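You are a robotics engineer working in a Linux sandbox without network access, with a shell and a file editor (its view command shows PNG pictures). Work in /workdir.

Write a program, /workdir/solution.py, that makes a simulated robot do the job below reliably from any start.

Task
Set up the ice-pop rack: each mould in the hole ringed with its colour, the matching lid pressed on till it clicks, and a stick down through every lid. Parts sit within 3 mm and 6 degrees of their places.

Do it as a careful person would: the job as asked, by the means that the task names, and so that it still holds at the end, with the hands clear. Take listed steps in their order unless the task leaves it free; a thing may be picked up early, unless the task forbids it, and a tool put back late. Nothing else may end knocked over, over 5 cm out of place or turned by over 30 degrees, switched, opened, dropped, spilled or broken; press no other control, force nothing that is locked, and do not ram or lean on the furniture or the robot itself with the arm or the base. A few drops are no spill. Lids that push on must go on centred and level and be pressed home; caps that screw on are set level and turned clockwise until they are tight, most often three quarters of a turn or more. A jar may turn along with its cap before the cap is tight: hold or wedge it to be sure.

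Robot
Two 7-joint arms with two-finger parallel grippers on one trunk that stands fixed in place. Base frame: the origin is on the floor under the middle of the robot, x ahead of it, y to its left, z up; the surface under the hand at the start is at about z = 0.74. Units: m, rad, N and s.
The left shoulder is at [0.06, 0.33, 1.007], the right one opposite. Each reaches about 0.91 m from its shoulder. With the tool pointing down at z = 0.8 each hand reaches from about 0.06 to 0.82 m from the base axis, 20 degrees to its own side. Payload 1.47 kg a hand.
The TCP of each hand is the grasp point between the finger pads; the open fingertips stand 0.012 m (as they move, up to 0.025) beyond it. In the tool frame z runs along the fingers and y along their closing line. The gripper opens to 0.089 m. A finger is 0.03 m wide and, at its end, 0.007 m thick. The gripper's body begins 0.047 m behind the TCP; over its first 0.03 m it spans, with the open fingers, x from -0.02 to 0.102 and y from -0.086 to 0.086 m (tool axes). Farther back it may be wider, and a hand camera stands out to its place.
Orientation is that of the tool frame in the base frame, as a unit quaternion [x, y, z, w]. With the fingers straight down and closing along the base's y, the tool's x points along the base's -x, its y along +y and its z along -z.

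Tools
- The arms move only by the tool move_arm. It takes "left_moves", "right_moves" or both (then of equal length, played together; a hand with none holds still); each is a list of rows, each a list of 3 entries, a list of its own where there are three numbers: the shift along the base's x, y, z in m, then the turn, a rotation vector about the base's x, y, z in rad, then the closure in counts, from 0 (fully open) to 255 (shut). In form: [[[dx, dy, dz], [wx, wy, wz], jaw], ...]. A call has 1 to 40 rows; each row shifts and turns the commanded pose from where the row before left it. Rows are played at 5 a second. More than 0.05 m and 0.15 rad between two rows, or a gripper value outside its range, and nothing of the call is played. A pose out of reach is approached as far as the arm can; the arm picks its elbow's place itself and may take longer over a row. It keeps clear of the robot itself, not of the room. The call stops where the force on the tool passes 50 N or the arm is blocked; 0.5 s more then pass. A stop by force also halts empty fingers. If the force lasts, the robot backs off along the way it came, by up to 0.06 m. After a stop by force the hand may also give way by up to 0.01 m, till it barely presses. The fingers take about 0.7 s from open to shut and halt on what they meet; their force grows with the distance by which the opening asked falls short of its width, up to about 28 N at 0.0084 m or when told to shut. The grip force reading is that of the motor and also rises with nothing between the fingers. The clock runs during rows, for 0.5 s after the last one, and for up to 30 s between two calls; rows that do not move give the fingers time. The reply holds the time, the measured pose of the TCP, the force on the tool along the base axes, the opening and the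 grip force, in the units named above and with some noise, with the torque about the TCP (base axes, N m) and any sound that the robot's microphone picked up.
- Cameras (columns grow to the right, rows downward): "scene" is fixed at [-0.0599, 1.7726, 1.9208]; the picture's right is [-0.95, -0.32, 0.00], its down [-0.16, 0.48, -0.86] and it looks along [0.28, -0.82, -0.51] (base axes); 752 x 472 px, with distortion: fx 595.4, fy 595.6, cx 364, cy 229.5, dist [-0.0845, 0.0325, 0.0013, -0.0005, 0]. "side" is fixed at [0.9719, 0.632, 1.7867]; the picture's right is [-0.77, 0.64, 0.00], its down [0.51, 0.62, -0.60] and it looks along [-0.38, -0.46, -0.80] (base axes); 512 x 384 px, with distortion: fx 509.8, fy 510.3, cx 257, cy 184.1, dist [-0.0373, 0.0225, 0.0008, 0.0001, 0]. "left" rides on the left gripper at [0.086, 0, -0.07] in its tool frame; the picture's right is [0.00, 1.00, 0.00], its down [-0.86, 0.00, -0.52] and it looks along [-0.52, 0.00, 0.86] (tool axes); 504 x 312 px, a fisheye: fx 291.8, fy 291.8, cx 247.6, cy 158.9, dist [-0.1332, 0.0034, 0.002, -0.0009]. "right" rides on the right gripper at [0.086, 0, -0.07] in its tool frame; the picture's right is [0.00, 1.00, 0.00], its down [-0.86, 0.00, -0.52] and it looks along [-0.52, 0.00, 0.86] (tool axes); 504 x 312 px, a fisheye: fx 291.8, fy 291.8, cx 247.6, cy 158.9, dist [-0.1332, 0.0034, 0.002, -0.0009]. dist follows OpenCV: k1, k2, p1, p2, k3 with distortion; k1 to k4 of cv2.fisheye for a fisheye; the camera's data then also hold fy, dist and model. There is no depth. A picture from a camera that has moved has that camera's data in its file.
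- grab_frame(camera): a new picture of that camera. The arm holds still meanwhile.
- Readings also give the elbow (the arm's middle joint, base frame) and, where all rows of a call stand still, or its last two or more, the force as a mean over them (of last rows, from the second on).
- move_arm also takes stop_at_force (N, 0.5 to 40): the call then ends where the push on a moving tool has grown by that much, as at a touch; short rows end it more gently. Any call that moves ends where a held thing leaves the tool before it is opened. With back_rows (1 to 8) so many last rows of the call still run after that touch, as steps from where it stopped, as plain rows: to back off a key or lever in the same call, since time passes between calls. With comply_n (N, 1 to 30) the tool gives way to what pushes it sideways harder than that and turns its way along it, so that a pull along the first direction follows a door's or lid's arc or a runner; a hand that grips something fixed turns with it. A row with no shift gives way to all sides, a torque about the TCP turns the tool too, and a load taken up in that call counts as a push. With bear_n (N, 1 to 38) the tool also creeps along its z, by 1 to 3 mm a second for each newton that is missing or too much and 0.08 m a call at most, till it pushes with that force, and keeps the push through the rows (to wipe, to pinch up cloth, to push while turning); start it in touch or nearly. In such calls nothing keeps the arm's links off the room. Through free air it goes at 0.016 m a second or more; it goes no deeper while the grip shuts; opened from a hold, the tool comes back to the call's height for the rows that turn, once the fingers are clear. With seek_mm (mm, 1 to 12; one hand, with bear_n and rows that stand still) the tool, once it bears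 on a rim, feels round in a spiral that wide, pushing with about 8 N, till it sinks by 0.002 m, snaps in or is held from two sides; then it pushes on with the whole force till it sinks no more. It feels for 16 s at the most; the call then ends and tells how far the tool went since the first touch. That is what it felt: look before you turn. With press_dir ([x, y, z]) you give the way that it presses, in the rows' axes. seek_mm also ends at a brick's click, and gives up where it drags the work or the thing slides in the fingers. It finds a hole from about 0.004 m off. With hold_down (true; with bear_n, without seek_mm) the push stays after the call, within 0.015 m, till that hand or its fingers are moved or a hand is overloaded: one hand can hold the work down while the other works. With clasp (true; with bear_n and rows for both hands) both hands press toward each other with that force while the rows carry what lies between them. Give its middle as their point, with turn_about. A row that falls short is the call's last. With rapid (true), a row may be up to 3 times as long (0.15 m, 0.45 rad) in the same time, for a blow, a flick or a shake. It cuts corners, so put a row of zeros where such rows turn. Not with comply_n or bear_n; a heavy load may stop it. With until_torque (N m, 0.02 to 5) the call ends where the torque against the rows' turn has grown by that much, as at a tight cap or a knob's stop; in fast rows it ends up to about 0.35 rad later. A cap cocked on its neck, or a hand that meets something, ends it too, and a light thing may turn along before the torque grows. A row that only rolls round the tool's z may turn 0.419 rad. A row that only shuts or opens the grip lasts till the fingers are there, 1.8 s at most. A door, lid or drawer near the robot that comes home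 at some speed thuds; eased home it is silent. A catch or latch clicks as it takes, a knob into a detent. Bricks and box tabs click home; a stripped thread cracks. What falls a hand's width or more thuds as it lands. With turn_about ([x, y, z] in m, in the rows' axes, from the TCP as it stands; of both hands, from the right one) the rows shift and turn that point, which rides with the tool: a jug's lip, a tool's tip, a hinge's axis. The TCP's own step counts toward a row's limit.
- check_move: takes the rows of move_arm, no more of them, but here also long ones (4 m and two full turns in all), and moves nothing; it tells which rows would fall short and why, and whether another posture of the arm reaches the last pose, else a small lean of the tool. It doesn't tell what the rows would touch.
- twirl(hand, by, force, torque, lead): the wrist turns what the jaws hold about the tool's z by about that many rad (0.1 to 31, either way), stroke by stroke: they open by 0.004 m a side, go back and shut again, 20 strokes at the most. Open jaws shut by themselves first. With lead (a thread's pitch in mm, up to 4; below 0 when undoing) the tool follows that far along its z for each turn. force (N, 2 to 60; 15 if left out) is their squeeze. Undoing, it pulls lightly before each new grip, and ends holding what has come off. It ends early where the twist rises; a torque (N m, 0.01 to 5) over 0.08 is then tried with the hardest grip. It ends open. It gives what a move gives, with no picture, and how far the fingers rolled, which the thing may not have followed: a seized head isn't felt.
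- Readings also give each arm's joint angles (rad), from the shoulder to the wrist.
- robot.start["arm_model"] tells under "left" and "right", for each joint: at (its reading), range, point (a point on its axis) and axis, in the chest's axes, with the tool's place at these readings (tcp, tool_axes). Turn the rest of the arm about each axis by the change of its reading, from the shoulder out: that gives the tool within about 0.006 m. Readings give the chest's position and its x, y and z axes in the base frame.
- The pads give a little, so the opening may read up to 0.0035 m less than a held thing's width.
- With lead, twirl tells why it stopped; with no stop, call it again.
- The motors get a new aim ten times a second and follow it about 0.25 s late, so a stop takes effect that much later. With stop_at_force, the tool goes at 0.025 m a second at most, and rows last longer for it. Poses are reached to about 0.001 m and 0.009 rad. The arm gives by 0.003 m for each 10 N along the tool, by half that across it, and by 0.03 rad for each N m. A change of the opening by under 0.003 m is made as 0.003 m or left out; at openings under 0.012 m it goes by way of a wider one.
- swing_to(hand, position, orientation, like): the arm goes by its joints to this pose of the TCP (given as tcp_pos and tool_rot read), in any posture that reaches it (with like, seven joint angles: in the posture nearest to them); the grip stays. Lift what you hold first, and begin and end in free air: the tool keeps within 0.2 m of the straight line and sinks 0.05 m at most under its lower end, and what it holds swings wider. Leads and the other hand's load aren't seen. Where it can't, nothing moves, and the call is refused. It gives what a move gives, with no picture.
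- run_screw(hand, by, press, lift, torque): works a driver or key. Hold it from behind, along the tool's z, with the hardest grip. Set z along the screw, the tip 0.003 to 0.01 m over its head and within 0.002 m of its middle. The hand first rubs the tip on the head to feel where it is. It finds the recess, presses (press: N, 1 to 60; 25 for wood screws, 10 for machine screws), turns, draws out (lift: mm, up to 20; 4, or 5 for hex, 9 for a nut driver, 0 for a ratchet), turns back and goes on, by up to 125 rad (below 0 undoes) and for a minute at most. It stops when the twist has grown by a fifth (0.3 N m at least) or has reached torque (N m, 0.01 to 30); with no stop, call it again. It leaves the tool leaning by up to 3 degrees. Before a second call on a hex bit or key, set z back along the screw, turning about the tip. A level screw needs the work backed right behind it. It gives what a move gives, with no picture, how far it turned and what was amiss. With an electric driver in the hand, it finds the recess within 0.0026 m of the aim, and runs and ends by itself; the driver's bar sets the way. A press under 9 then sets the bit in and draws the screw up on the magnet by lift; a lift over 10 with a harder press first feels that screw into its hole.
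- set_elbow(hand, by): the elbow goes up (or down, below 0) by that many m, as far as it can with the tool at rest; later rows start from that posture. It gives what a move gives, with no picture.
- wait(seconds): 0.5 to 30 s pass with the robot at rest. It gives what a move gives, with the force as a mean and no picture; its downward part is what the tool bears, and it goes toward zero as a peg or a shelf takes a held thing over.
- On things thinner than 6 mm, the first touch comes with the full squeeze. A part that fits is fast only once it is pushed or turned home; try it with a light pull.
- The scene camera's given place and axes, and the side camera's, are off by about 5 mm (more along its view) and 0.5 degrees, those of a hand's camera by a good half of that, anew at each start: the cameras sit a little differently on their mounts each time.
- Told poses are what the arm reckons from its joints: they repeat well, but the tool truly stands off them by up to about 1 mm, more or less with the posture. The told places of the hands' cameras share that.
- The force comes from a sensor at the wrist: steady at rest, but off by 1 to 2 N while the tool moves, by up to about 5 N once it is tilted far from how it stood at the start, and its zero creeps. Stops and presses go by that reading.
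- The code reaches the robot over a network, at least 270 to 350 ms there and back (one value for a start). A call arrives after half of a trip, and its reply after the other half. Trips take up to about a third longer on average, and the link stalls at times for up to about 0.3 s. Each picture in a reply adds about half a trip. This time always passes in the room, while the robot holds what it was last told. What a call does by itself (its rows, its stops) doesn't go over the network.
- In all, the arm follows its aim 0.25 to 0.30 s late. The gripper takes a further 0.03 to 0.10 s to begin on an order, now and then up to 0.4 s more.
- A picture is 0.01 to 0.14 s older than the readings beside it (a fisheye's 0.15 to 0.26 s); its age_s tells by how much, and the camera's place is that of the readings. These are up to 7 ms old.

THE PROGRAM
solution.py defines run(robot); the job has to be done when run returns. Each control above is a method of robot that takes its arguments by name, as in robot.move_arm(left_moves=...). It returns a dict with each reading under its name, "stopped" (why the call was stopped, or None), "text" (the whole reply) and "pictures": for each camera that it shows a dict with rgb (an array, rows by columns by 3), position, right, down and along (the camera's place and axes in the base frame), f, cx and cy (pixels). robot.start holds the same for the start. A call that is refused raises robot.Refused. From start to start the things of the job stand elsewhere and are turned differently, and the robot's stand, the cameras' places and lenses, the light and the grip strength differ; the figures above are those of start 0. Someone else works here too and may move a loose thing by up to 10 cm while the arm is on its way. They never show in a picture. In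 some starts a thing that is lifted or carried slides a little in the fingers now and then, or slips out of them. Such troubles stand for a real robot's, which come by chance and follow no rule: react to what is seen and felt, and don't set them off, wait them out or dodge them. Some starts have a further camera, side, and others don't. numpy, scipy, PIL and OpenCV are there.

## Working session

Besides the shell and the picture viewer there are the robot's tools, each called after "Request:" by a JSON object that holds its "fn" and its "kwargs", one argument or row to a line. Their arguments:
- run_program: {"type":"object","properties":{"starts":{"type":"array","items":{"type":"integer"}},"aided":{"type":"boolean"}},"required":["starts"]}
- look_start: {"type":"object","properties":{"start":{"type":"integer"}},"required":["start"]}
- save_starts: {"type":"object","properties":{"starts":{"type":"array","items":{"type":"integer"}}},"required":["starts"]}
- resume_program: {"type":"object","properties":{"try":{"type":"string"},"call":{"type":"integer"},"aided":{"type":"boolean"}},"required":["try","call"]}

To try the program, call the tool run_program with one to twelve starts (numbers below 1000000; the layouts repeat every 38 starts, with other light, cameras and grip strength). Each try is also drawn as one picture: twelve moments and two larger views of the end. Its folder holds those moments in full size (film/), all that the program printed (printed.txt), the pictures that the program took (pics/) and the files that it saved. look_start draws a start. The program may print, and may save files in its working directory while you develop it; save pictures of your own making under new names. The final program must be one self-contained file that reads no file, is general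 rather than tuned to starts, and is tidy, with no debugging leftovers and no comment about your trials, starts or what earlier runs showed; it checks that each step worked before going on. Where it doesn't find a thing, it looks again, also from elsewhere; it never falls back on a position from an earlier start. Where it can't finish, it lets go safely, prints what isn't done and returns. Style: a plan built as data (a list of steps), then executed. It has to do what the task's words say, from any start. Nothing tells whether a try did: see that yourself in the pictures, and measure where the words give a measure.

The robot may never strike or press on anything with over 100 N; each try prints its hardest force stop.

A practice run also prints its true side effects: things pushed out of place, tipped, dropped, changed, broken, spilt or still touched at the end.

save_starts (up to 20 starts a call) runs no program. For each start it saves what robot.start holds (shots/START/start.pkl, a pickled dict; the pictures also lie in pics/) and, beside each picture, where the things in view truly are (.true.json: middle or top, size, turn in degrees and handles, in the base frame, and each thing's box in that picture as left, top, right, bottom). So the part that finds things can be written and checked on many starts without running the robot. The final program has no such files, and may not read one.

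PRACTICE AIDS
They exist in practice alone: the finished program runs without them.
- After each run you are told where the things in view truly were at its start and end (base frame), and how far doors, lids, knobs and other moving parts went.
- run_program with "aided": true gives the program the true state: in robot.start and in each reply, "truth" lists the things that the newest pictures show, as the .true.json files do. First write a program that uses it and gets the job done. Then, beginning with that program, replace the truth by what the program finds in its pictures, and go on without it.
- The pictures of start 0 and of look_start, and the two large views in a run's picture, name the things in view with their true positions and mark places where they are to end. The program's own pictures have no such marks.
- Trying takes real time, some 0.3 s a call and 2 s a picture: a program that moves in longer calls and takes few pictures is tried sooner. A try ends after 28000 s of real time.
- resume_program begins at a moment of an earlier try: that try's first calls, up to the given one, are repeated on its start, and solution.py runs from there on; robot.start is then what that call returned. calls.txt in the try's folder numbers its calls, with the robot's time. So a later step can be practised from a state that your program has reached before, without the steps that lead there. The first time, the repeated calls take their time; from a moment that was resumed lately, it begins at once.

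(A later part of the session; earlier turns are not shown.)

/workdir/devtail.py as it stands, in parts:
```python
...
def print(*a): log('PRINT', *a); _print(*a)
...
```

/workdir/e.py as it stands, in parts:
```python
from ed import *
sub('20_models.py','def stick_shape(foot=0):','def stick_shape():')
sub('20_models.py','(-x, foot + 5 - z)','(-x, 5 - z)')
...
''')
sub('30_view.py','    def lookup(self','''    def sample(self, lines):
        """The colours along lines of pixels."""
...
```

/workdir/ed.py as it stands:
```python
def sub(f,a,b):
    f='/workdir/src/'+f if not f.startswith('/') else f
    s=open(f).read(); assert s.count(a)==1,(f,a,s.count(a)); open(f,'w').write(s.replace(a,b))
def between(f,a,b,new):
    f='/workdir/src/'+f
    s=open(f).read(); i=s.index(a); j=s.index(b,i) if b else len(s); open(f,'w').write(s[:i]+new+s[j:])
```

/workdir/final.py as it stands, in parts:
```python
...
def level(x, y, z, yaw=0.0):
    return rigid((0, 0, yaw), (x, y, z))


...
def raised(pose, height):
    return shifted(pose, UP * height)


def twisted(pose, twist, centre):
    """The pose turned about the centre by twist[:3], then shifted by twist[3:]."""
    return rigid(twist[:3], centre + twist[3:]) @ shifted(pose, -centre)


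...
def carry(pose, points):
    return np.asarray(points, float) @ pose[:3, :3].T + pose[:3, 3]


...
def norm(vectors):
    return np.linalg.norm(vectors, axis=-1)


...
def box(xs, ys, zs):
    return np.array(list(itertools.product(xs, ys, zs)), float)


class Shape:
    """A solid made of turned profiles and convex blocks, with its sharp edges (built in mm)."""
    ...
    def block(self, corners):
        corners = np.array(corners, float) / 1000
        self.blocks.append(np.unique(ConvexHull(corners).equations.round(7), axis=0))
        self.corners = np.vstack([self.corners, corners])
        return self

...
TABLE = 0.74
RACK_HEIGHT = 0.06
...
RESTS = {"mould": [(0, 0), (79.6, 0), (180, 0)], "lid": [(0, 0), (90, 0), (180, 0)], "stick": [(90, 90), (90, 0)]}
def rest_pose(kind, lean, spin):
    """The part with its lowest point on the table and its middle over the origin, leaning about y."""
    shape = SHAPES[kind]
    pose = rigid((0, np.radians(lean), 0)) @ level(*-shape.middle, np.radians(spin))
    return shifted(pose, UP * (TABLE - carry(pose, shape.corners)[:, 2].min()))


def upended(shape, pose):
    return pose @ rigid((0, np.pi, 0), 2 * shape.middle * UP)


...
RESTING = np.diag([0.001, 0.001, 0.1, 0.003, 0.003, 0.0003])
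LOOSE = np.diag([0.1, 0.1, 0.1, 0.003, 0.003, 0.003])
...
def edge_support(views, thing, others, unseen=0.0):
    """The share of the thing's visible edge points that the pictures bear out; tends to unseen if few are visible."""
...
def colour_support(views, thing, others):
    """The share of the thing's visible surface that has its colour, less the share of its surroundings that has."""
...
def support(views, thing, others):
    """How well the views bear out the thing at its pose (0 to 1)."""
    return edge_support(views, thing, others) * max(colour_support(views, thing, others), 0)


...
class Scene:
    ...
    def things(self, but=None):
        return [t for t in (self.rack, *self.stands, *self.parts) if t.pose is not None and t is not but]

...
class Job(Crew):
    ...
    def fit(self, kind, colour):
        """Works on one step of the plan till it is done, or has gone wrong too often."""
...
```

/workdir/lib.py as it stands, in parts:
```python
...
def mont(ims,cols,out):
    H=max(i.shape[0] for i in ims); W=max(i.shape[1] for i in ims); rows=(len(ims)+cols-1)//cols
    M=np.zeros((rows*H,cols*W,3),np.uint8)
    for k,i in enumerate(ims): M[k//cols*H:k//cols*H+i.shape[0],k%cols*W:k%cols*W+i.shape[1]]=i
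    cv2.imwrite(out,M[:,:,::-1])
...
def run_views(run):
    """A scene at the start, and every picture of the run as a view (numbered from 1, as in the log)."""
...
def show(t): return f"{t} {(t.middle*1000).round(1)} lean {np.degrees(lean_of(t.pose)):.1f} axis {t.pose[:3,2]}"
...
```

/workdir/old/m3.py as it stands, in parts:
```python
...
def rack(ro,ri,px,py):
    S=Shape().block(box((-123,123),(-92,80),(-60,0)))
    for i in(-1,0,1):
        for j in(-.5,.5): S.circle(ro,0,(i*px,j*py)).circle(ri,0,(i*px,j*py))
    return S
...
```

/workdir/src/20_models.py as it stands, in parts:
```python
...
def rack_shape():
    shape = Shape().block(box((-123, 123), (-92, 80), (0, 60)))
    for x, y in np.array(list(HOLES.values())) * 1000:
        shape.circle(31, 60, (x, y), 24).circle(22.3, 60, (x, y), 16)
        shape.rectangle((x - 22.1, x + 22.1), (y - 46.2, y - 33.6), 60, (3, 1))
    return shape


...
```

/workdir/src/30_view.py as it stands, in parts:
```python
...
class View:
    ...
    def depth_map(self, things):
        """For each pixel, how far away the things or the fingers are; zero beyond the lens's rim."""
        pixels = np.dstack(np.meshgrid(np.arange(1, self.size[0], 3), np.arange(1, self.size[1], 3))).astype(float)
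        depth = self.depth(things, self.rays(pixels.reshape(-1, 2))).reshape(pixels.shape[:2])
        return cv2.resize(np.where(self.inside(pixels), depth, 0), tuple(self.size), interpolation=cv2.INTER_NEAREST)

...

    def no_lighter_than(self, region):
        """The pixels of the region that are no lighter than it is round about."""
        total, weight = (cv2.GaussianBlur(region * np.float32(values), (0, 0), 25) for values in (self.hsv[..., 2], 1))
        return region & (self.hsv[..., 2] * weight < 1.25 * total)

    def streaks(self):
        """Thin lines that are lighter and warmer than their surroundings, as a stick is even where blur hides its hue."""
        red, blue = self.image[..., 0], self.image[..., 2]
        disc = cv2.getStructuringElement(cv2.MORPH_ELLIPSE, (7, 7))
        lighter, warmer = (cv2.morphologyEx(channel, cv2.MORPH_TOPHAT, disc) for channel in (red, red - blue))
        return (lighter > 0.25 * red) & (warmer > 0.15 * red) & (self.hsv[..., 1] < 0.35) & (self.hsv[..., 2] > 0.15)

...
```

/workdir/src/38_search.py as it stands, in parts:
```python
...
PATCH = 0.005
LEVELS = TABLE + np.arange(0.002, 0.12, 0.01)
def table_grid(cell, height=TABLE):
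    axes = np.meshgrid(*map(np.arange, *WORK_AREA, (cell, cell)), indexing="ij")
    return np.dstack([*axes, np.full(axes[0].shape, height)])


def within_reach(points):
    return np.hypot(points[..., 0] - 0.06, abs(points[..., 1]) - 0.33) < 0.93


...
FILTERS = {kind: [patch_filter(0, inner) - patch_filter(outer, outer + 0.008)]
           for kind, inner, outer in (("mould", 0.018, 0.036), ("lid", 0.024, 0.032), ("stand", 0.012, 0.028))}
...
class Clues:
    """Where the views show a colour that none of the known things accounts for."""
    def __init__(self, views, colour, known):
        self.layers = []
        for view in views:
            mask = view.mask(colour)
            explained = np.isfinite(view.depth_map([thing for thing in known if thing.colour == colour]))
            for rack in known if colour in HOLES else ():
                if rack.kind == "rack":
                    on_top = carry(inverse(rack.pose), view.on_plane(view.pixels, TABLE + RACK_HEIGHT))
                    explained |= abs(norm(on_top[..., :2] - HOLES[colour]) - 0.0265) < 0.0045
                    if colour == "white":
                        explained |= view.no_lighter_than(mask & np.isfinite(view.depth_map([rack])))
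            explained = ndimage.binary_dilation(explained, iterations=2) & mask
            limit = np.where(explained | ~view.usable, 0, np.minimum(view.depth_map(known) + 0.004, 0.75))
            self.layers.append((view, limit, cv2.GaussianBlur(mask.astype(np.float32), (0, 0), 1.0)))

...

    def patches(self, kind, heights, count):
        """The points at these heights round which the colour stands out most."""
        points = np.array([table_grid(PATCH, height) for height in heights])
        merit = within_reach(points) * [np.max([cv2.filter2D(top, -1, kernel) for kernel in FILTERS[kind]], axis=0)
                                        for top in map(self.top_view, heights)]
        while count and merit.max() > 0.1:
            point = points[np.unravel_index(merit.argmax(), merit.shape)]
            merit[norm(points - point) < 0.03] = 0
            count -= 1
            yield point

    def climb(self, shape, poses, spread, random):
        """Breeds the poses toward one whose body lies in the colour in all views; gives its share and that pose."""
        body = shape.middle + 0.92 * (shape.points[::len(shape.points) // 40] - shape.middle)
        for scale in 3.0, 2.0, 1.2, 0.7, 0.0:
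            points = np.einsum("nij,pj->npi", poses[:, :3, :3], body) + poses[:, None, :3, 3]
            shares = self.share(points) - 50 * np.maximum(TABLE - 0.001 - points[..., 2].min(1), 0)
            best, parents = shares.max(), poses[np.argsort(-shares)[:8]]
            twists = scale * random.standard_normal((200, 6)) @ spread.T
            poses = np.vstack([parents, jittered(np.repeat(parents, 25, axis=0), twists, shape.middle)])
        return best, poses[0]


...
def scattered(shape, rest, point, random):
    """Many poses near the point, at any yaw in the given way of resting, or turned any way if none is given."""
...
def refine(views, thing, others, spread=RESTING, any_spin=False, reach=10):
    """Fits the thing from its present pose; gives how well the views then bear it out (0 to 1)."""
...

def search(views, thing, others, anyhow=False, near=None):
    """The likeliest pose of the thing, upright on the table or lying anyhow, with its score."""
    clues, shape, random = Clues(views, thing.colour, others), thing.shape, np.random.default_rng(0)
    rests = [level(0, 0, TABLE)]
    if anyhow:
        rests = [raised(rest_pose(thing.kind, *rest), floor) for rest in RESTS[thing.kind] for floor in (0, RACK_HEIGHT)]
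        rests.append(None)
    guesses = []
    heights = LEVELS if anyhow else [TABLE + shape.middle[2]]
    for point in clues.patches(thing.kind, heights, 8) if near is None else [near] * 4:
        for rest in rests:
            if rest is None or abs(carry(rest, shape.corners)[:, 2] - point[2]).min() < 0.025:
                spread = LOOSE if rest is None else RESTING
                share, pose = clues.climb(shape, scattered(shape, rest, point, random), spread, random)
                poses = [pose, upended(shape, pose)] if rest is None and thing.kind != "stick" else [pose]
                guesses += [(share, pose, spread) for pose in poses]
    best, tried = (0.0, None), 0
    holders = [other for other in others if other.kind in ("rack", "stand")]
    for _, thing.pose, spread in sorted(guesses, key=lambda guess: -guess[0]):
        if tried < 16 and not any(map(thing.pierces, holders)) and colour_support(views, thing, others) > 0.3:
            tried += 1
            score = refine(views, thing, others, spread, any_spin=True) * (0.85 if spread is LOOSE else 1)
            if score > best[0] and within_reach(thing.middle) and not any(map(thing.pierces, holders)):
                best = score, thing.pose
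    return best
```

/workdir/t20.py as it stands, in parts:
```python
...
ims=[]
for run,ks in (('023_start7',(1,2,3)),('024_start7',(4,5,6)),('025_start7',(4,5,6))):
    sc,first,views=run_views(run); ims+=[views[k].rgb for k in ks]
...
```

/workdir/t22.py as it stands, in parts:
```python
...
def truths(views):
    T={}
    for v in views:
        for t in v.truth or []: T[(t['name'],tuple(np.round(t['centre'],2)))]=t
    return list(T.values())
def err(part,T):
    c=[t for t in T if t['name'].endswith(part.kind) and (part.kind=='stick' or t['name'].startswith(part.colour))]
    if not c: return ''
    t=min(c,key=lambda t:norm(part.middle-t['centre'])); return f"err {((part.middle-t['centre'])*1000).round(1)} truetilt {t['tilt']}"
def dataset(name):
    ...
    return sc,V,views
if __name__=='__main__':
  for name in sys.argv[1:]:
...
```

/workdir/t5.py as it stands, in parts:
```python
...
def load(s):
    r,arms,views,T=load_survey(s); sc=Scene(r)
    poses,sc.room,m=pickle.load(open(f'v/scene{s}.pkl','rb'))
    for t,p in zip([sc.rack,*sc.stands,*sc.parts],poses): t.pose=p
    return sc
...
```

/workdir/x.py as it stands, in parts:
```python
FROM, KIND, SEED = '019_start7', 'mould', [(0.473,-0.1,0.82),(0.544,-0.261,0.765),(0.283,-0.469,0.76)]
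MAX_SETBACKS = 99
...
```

```bash
cd /workdir; python - <<'E'
from ed import *
between('38_search.py','def search(views','''

''' if False else None,'''def rests_of(kind):
    """The poses in which a part can lie on the table or on top of the rack."""
    return [raised(rest_pose(kind, *rest), floor) for rest in RESTS[kind] for floor in (0, RACK_HEIGHT)]


def rated(views, thing, others, spread):
    """Fits the thing from its present pose; gives a score that favours resting over lying anyhow, and the pose."""
    score = refine(views, thing, others, spread, any_spin=True) * (0.92 if spread is LOOSE else 1)
    pierces = any(thing.pierces(other) for other in others if other.kind in ("rack", "stand"))
    return score * (within_reach(thing.middle) and not pierces and thing.heights[0] > TABLE - 0.004), thing.pose


def search(views, thing, others, anyhow=False, near=None):
    """The likeliest pose of the thing, upright on the table or lying anyhow, with its score."""
    clues, shape, random = Clues(views, thing.colour, others), thing.shape, np.random.default_rng(0)
    rests, heights = (rests_of(thing.kind) + [None], LEVELS) if anyhow else ([level(0, 0, TABLE)], [TABLE + shape.middle[2]])
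    guesses = []
    for point in clues.patches(thing.kind, heights, near):
        for rest in rests:
            if rest is None or abs(carry(rest, shape.corners)[:, 2] - point[2]).min() < 0.025:
                spread = LOOSE if rest is None else RESTING
                share, pose = clues.climb(shape, scattered(shape, rest, point, random), spread, random)
                poses = [pose, upended(shape, pose)] if rest is None and thing.kind != "stick" else [pose]
                guesses += [(share, pose, spread) for pose in poses]
    fits = [(0.0, None)]
    for _, thing.pose, spread in sorted(guesses, key=lambda guess: -guess[0]):
        if len(fits) <= 20 and colour_support(views, thing, others) > 0.3:
            fits.append(rated(views, thing, others, spread))
    return max(fits, key=lambda fit: fit[0])


def polish(views, thing, others):
    """Hops from the thing's pose to better fits nearby, and lets it rest if that fits as well."""
    shape, random = thing.shape, np.random.default_rng(0)
    best = rated(views, thing, others, LOOSE)
    for hop in range(40):
        pose = upended(shape, best[1]) if hop % 8 == 7 else best[1]
        twist = 2 * random.standard_normal(6) @ LOOSE
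        twist[3:] += 0.2 * random.standard_normal() * shape.middle[2] * 2 * pose[:3, 2]
        thing.pose = twisted(pose, twist, carry(pose, shape.middle))
        best = max(best, rated(views, thing, others, LOOSE), key=lambda fit: fit[0])
    middle, axis = carry(best[1], shape.middle), best[1][:3, 2]
    for rest in rests_of(thing.kind):
        for sign in 1, -1:
            thing.pose = level(*middle[:2], 0, np.arctan2(sign * axis[1], sign * axis[0])) @ rest
            if abs(thing.middle[2] - middle[2]) < 0.008 and abs(thing.pose[:3, 2] @ axis) > 0.98:
                best = max(best, rated(views, thing, others, RESTING), key=lambda fit: fit[0])
    return best


''')
between('38_search.py','    def patches(','    def climb(','''    def patches(self, kind, heights, near):
        """The points at these heights round which the colour stands out most, rather near a given point than far."""
        points = np.array([table_grid(PATCH, height) for height in heights])
        merit = within_reach(points) * [np.max([cv2.filter2D(top, -1, kernel) for kernel in FILTERS[kind]], axis=0)
                                        for top in map(self.top_view, heights)]
        if near is not None:
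            merit = merit * np.interp(norm(points - near), [0.08, 0.4], [1.0, 0.4])
        for _ in range(8):
            if merit.max() > 0.05:
                point = points[np.unravel_index(merit.argmax(), merit.shape)]
                merit[norm(points - point) < 0.025] = 0
                yield point

''')
E
cat > t24.py <<'E'
from t22 import *
CASES=[('016_start7','023_start7',0,'stick','wood',(0.525,-0.185,0.81)),('016_start7','023_start7',1,'stick','wood',(0.46,-0.117,0.8)),('016_start7','023_start7',2,'stick','wood',(0.609,-0.198,0.74)),
('018_start7','024_start7',0,'lid','red',(0.42,-0.044,0.82)),('018_start7','024_start7',1,'lid','white',(0.44,-0.13,0.82)),
('019_start7','025_start7',0,'mould','yellow',(0.473,-0.1,0.82)),('019_start7','025_start7',1,'mould','red',(0.544,-0.261,0.765)),('019_start7','025_start7',2,'mould','white',(0.283,-0.469,0.76))]
def case(i):
    a,b,k,kind,colour,P=CASES[i]
    sc,V,_=dataset(a); s2,_,views=run_views(b); C=views[1+3*k:4+3*k]
    for v in C: v.arm=sc.arms[v.arm.side=='right']
    part=next(p for p in sc.parts if p.pose is None and p.kind==kind and p.colour==colour)
    for p,pose in zip(sc.parts,pickle.load(open(f'v/found_{a}.pkl','rb'))):
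        if p.pose is None and p is not part and pose is not None and p.colour in ('green','orange','purple'): p.pose=pose
    if kind=='stick':
        for s,t in zip(sc.sticks[1:],[t for t in truths(V) if 'stick' in t['name'] and t['tilt']>80 and norm(np.subtract(t['centre'],P))>0.02]):
            s.pose=level(*t['centre'][:2],t['centre'][2]-0.741,np.radians(t['yaw']+90))@rest_pose('stick',90,90)
    return sc,V,C,part,np.array(P)
if __name__=='__main__':
  for i in map(int,sys.argv[1:]):
    sc,V,C,part,P=case(i); T=truths(V+C)
    for label,W,near in (('far',V,P+(0.05,0,0)),('all',V+C,P+0.01),('close',C,P+0.01)):
        t=time.time(); s,part.pose=search(W,part,sc.things(part),anyhow=True,near=near)
        def say(l): print(i,l,'%.2f'%s, *( (show(part),'x %.2f'%part.pose[2,0],'close %.2f'%support(C,part,sc.things()),err(part,T)) if part.pose is not None else (part,)),'%.0fs'%(time.time()-t))
        say(label)
        if part.pose is not None and label!='far': s,part.pose=polish(C,part,sc.things(part)); say('   polished')
E
(python t24.py 0 1 2 3 > o1.txt 2>&1 &) ; python t24.py 4 5 6 7 > o2.txt 2>&1; sleep 15; cat o1.txt o2.txt
```

```text
4 far 0.34 white lid [ 279.3 -206.4  768.6] lean 65.6 axis [-0.91 -0.02  0.41] x -0.80 close 0.16  14s
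4 all 0.10 white lid [142.   27.9 747.8] lean 179.8 axis [ 0.  0. -1.] x 0.00 close 0.12  19s
4    polished 0.21 white lid [176.3  29.5 764.3] lean 166.7 axis [ 0.23 -0.02 -0.97] x -0.05 close 0.23  22s
4 close 0.30 white lid [261.6 -72.4 747.9] lean 179.9 axis [ 0.  0. -1.] x -0.00 close 0.30  5s
4    polished 0.32 white lid [267.9 -74.8 755.4] lean 166.6 axis [-0.08  0.22 -0.97] x -0.18 close 0.35  10s
5 far 0.45 yellow mould [ 471.4 -102.4  804.5] lean 34.1 axis [ 0.02 -0.56  0.83] x 0.47 close 0.39 err [ -1.6  -2.4 -14.5] truetilt 69 11s
5 all 0.43 yellow mould [ 472.6 -108.   800.3] lean 26.9 axis [-0.1  -0.44  0.89] x -0.42 close 0.41 err [ -0.4  -8.  -18.7] truetilt 69 16s
5    polished 0.64 yellow mould [ 472.9 -100.   820.2] lean 69.6 axis [-0.04 -0.94  0.35] x -0.94 close 0.70 err [-0.1 -0.   1.2] truetilt 69 19s
5 close 0.65 yellow mould [ 472.9 -100.   820.2] lean 69.6 axis [-0.04 -0.94  0.35] x 0.66 close 0.71 err [-0.1  0.   1.2] truetilt 69 6s
5    polished 0.66 yellow mould [ 472.9 -100.   820.2] lean 69.7 axis [-0.04 -0.94  0.35] x 0.73 close 0.72 err [-0.1  0.   1.2] truetilt 69 9s
6 far 0.00 red mould 12s
6 all 0.36 red mould [ 539.6 -236.   765.2] lean 86.2 axis [ 0.27 -0.96  0.07] x -0.38 close 0.34 err [-4.4 25.   0.2] truetilt 85 16s
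6    polished 0.34 red mould [ 540.1 -238.8  760.6] lean 82.2 axis [ 0.24 -0.96  0.14] x -0.46 close 0.37 err [-3.9 22.2 -4.4] truetilt 85 19s
6 close 0.24 red mould [ 538.2 -261.1  777.1] lean 179.8 axis [ 0.  0. -1.] x 0.00 close 0.24 err [-5.8 -0.1 12.1] truetilt 85 6s
6    polished 0.37 red mould [ 544.3 -270.1  778.4] lean 129.7 axis [ 0.37 -0.67 -0.64] x -0.07 close 0.41 err [ 0.3 -9.1 13.4] truetilt 85 8s
7 far 0.66 white mould [ 283.3 -468.9  762.7] lean 79.6 axis [-0.98 -0.05  0.18] x -0.98 close 0.43 err [0.3 0.1 1.7] truetilt 84 12s
7 all 0.60 white mould [ 283.2 -469.1  761.7] lean 83.9 axis [-0.99 -0.1   0.11] x -0.54 close 0.64 err [ 0.2 -0.1  0.7] truetilt 84 18s
7    polished 0.60 white mould [ 283.1 -468.9  761.6] lean 84.0 axis [-0.99 -0.11  0.1 ] x -0.54 close 0.65 err [0.1 0.1 0.6] truetilt 84 20s
7 close 0.58 white mould [ 283.1 -468.9  761.6] lean 84.1 axis [-0.99 -0.1   0.1 ] x -0.90 close 0.63 err [0.1 0.1 0.6] truetilt 84 6s
7    polished 0.59 white mould [ 283.1 -468.9  761.6] lean 84.1 axis [-0.99 -0.11  0.1 ] x -0.98 close 0.64 err [0.1 0.1 0.6] truetilt 84 8s
```

```bash
cd /workdir; cat o1.txt; cat > t20.py <<'E'
from t24 import *
ims=[]
for i in (6,4,0):
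    sc,V,C,part,P=case(i)
    cl=Clues(C,part.colour,sc.things())
    if i==6:
        for az in (-75,-85,-65):
            part.pose=level(0.544,-0.261,0.002,np.radians(az))@rest_pose('mould',85,0); s,_=rated(C,part,sc.things(part),LOOSE); print(s,show(part),edge_support(C,part,sc.things()),colour_support(C,part,sc.things()),support(C,part,sc.things()),part.pierces(sc.rack))
    for v,limit,shade in cl.layers:
        im=v.rgb.copy(); im[shade>0.5]=(255,0,255); im[limit==0]=(0,255,255); ims.append(im)
mont(ims,3,'v/a.png')
E
python t20.py
```

```text
0 far 0.24 wood stick [ 461.3 -122.9  801.8] lean 89.6 axis [ 0.23 -0.97  0.01] x -0.00 close 0.19 err [ 1.3 -5.9  0.8] truetilt 90 13s
0 all 0.31 wood stick [ 464.1 -133.2  804.2] lean 89.7 axis [ 0.32 -0.95  0.  ] x -1.00 close 0.28 err [  4.1 -16.2   3.2] truetilt 90 16s
0    polished 0.22 wood stick [455.3 -72.2 804.8] lean 89.9 axis [ 0.26 -0.97  0.  ] x -1.00 close 0.22 err [-4.7 44.8  3.8] truetilt 90 20s
0 close 0.33 wood stick [ 525.5 -185.5  808.6] lean 14.6 axis [-0.25 -0.05  0.97] x 0.23 close 0.35 err [ 0.5 -0.5  0.6] truetilt 14 6s
0    polished 0.35 wood stick [ 525.5 -184.9  809.1] lean 15.0 axis [-0.25 -0.06  0.97] x 0.24 close 0.38 err [0.5 0.1 1.1] truetilt 14 9s
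1 far 0.72 wood stick [ 459.8 -117.5  802.2] lean 89.7 axis [-0.93  0.36  0.  ] x -0.00 close 0.72 err [-0.2 -0.5  1.2] truetilt 90 12s
1 all 0.75 wood stick [ 459.8 -117.6  802.2] lean 90.4 axis [ 0.94 -0.35 -0.01] x -0.01 close 0.70 err [-0.2 -0.6  1.2] truetilt 90 16s
1    polished 0.69 wood stick [ 459.4 -117.6  802.4] lean 90.1 axis [ 0.93 -0.36 -0.  ] x -0.00 close 0.69 err [-0.6 -0.6  1.4] truetilt 90 20s
1 close 0.71 wood stick [ 459.5 -117.6  802.4] lean 90.0 axis [ 0.93 -0.36  0.  ] x -0.00 close 0.71 err [-0.5 -0.6  1.4] truetilt 90 7s
1    polished 0.70 wood stick [ 459.4 -117.6  802.4] lean 90.1 axis [ 0.93 -0.36 -0.  ] x -0.00 close 0.70 err [-0.6 -0.6  1.4] truetilt 90 11s
2 far 0.86 wood stick [ 609.  -198.7  741.2] lean 90.1 axis [-0.21 -0.98 -0.  ] x -0.00 close 0.76 err [ 0.  -0.7  0.2] truetilt 90 12s
2 all 0.89 wood stick [ 608.9 -198.4  742.7] lean 89.8 axis [-0.21 -0.98  0.  ] x -0.01 close 0.87 err [-0.1 -0.4  1.7] truetilt 90 16s
2    polished 0.80 wood stick [ 608.9 -198.3  743.2] lean 90.2 axis [-0.21 -0.98 -0.  ] x 0.19 close 0.87 err [-0.1 -0.3  2.2] truetilt 90 19s
2 close 0.87 wood stick [ 609.  -198.3  742.7] lean 90.4 axis [ 0.21  0.98 -0.01] x 0.00 close 0.87 err [-0.  -0.3  1.7] truetilt 90 6s
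2    polished 0.81 wood stick [ 608.9 -198.4  743.2] lean 89.8 axis [0.21 0.98 0.  ] x -0.29 close 0.88 err [-0.1 -0.4  2.2] truetilt 90 9s
3 far 0.63 red lid [422.2 -41.2 828. ] lean 45.4 axis [0.39 0.6  0.7 ] x 0.36 close 0.46 err [2.2 2.8 5. ] truetilt 34 16s
3 all 0.74 red lid [419.9 -43.7 823.6] lean 33.7 axis [0.43 0.35 0.83] x -0.35 close 0.77 err [-0.1  0.3  0.6] truetilt 34 22s
3    polished 0.71 red lid [419.9 -43.6 823.6] lean 33.5 axis [0.43 0.34 0.83] x -0.35 close 0.77 err [-0.1  0.4  0.6] truetilt 34 30s
3 close 0.46 red lid [421.6 -39.9 826.2] lean 54.6 axis [0.38 0.72 0.58] x 0.02 close 0.50 err [1.6 4.1 3.2] truetilt 34 7s
3    polished 0.71 red lid [419.9 -43.6 823.6] lean 33.6 axis [0.43 0.34 0.83] x 0.35 close 0.77 err [-0.1  0.4  0.6] truetilt 34 14s
0.0 red mould [ 543.9 -260.7  765.9] lean 85.3 axis [ 0.29 -0.95  0.08] 0.8894736842105263 0.9634703196347032 0.8569814948329728 True
0.0 red mould [ 543.9 -260.7  765.8] lean 85.4 axis [ 0.29 -0.95  0.08] 0.8968253968253969 0.9649923896499238 0.865429682781281 True
0.0 red mould [ 543.9 -260.7  765.9] lean 85.4 axis [ 0.29 -0.95  0.08] 0.8894736842105263 0.9620060790273556 0.8556790913453847 True
```

View /workdir/v/a.png

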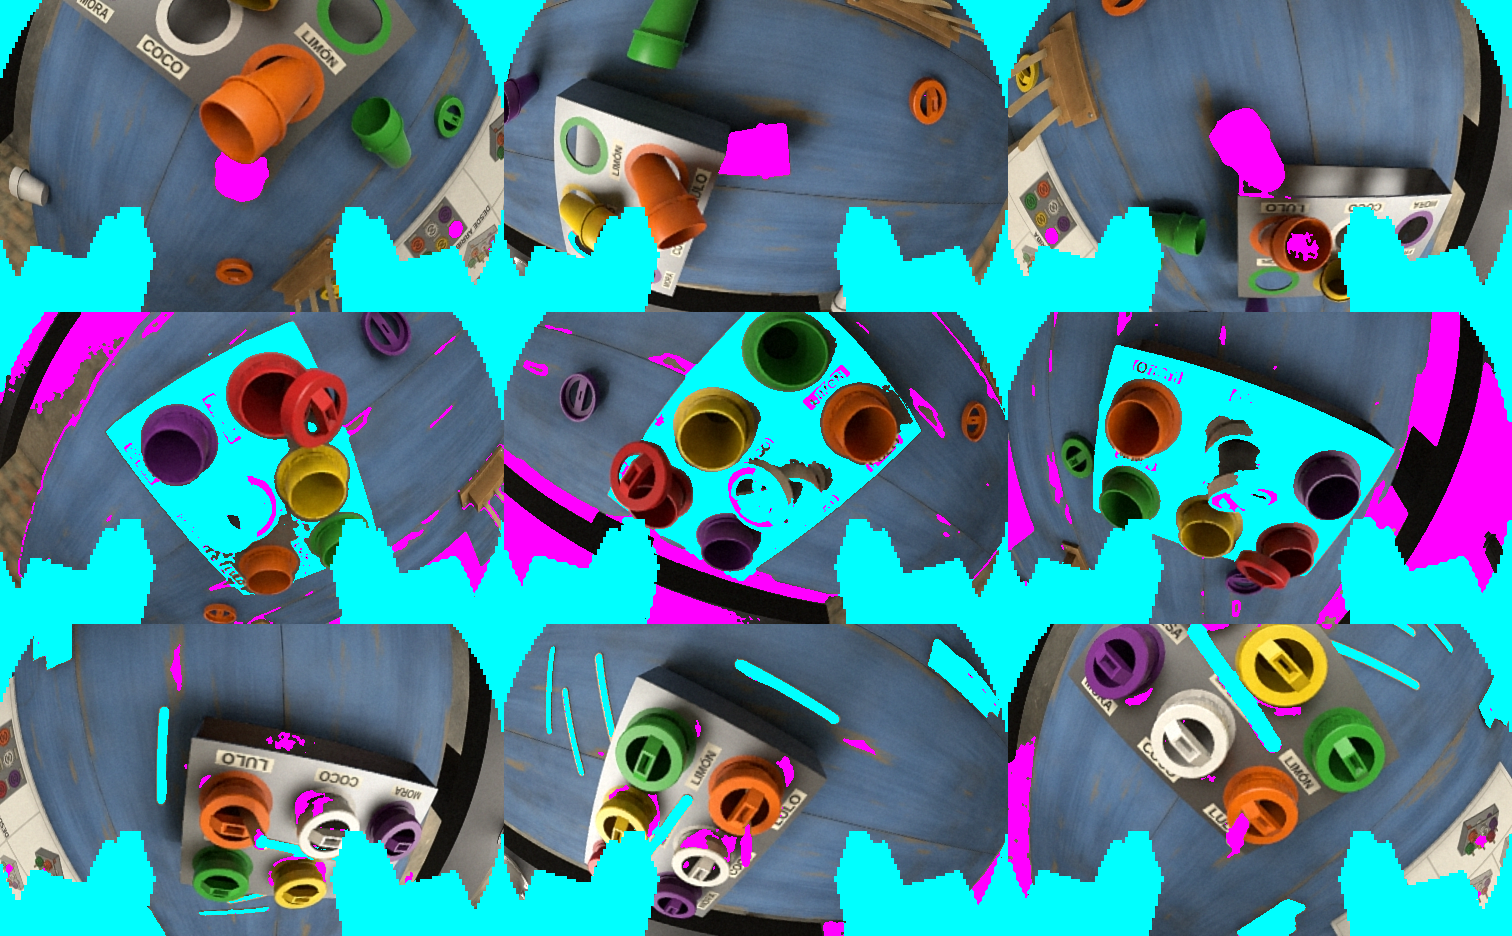

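```bash
cd /workdir; python - <<'E'
from ed import *
sub('20_models.py','Shape().block(box((-123, 123), (-92, 80), (0, 60)))','Shape().block(box((-123, 123), (-92, 80), (52, 60))).block(box((-123, 123), (-60, 55), (0, 56)))')
sub('38_search.py','''                    if colour == "white":
                        explained |= view.no_lighter_than(mask & np.isfinite(view.depth_map([rack])))
''','')
between('30_view.py','    def no_lighter_than','    def streaks','')
E
(python t24.py 0 6 > o1.txt 2>&1 &) ; python t24.py 4 > o2.txt 2>&1; sleep 40; cat o1.txt o2.txt
```

```text
0 far 0.42 wood stick [485.5 -71.8 758. ] lean 72.0 axis [ 0.95 -0.06  0.31] x 0.14 close 0.00 err [ 25.5  45.2 -43. ] truetilt 90 13s
0 all 0.44 wood stick [ 524.5 -184.1  809.6] lean 13.5 axis [-0.23 -0.06  0.97] x 0.23 close 0.39 err [-0.5  0.9  1.6] truetilt 14 16s
0    polished 0.35 wood stick [ 524.7 -183.6  809.6] lean 14.4 axis [-0.24 -0.07  0.97] x 0.25 close 0.39 err [-0.3  1.4  1.6] truetilt 14 19s
0 close 0.35 wood stick [ 525.3 -185.3  809.1] lean 165.4 axis [ 0.25  0.03 -0.97] x 0.25 close 0.38 err [ 0.3 -0.3  1.1] truetilt 14 6s
0    polished 0.36 wood stick [ 524.7 -183.6  809.5] lean 165.9 axis [ 0.23  0.07 -0.97] x 0.24 close 0.39 err [-0.3  1.4  1.5] truetilt 14 9s
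6 far 0.83 red mould [ 544.1 -262.1  763.6] lean 79.4 axis [ 0.31 -0.93  0.18] x -0.98 close 0.48 err [ 0.1 -1.1 -1.4] truetilt 85 13s
6 all 0.79 red mould [ 544.  -260.6  765.8] lean 85.6 axis [ 0.29 -0.95  0.08] x 0.77 close 0.84 err [-0.   0.4  0.8] truetilt 85 17s
6    polished 0.76 red mould [ 543.9 -260.7  765.9] lean 85.5 axis [ 0.29 -0.95  0.08] x 0.82 close 0.83 err [-0.1  0.3  0.9] truetilt 85 19s
6 close 0.77 red mould [ 543.9 -260.7  765.8] lean 85.3 axis [ 0.29 -0.95  0.08] x -0.58 close 0.84 err [-0.1  0.3  0.8] truetilt 85 6s
6    polished 0.77 red mould [ 543.9 -260.7  765.9] lean 85.4 axis [ 0.29 -0.95  0.08] x -0.60 close 0.84 err [-0.1  0.3  0.9] truetilt 85 9s
4 far 0.54 white lid [ 438.5 -192.5  803.5] lean 76.6 axis [-0.5  -0.83  0.23] x -0.80 close 0.37  17s
4 all 0.48 white lid [ 423.7 -183.3  805. ] lean 119.7 axis [ 0.41  0.77 -0.5 ] x 0.86 close 0.46  23s
4    polished 0.49 white lid [ 424.3 -180.5  801.5] lean 119.9 axis [ 0.41  0.76 -0.5 ] x 0.85 close 0.54  29s
4 close 0.49 white lid [ 429.2 -154.4  826.5] lean 89.8 axis [-0.86  0.52  0.  ] x 0.71 close 0.49  8s
4    polished 0.54 white lid [ 435.1 -161.2  799.1] lean 115.1 axis [-0.89 -0.16 -0.42] x -0.80 close 0.58  14s
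```

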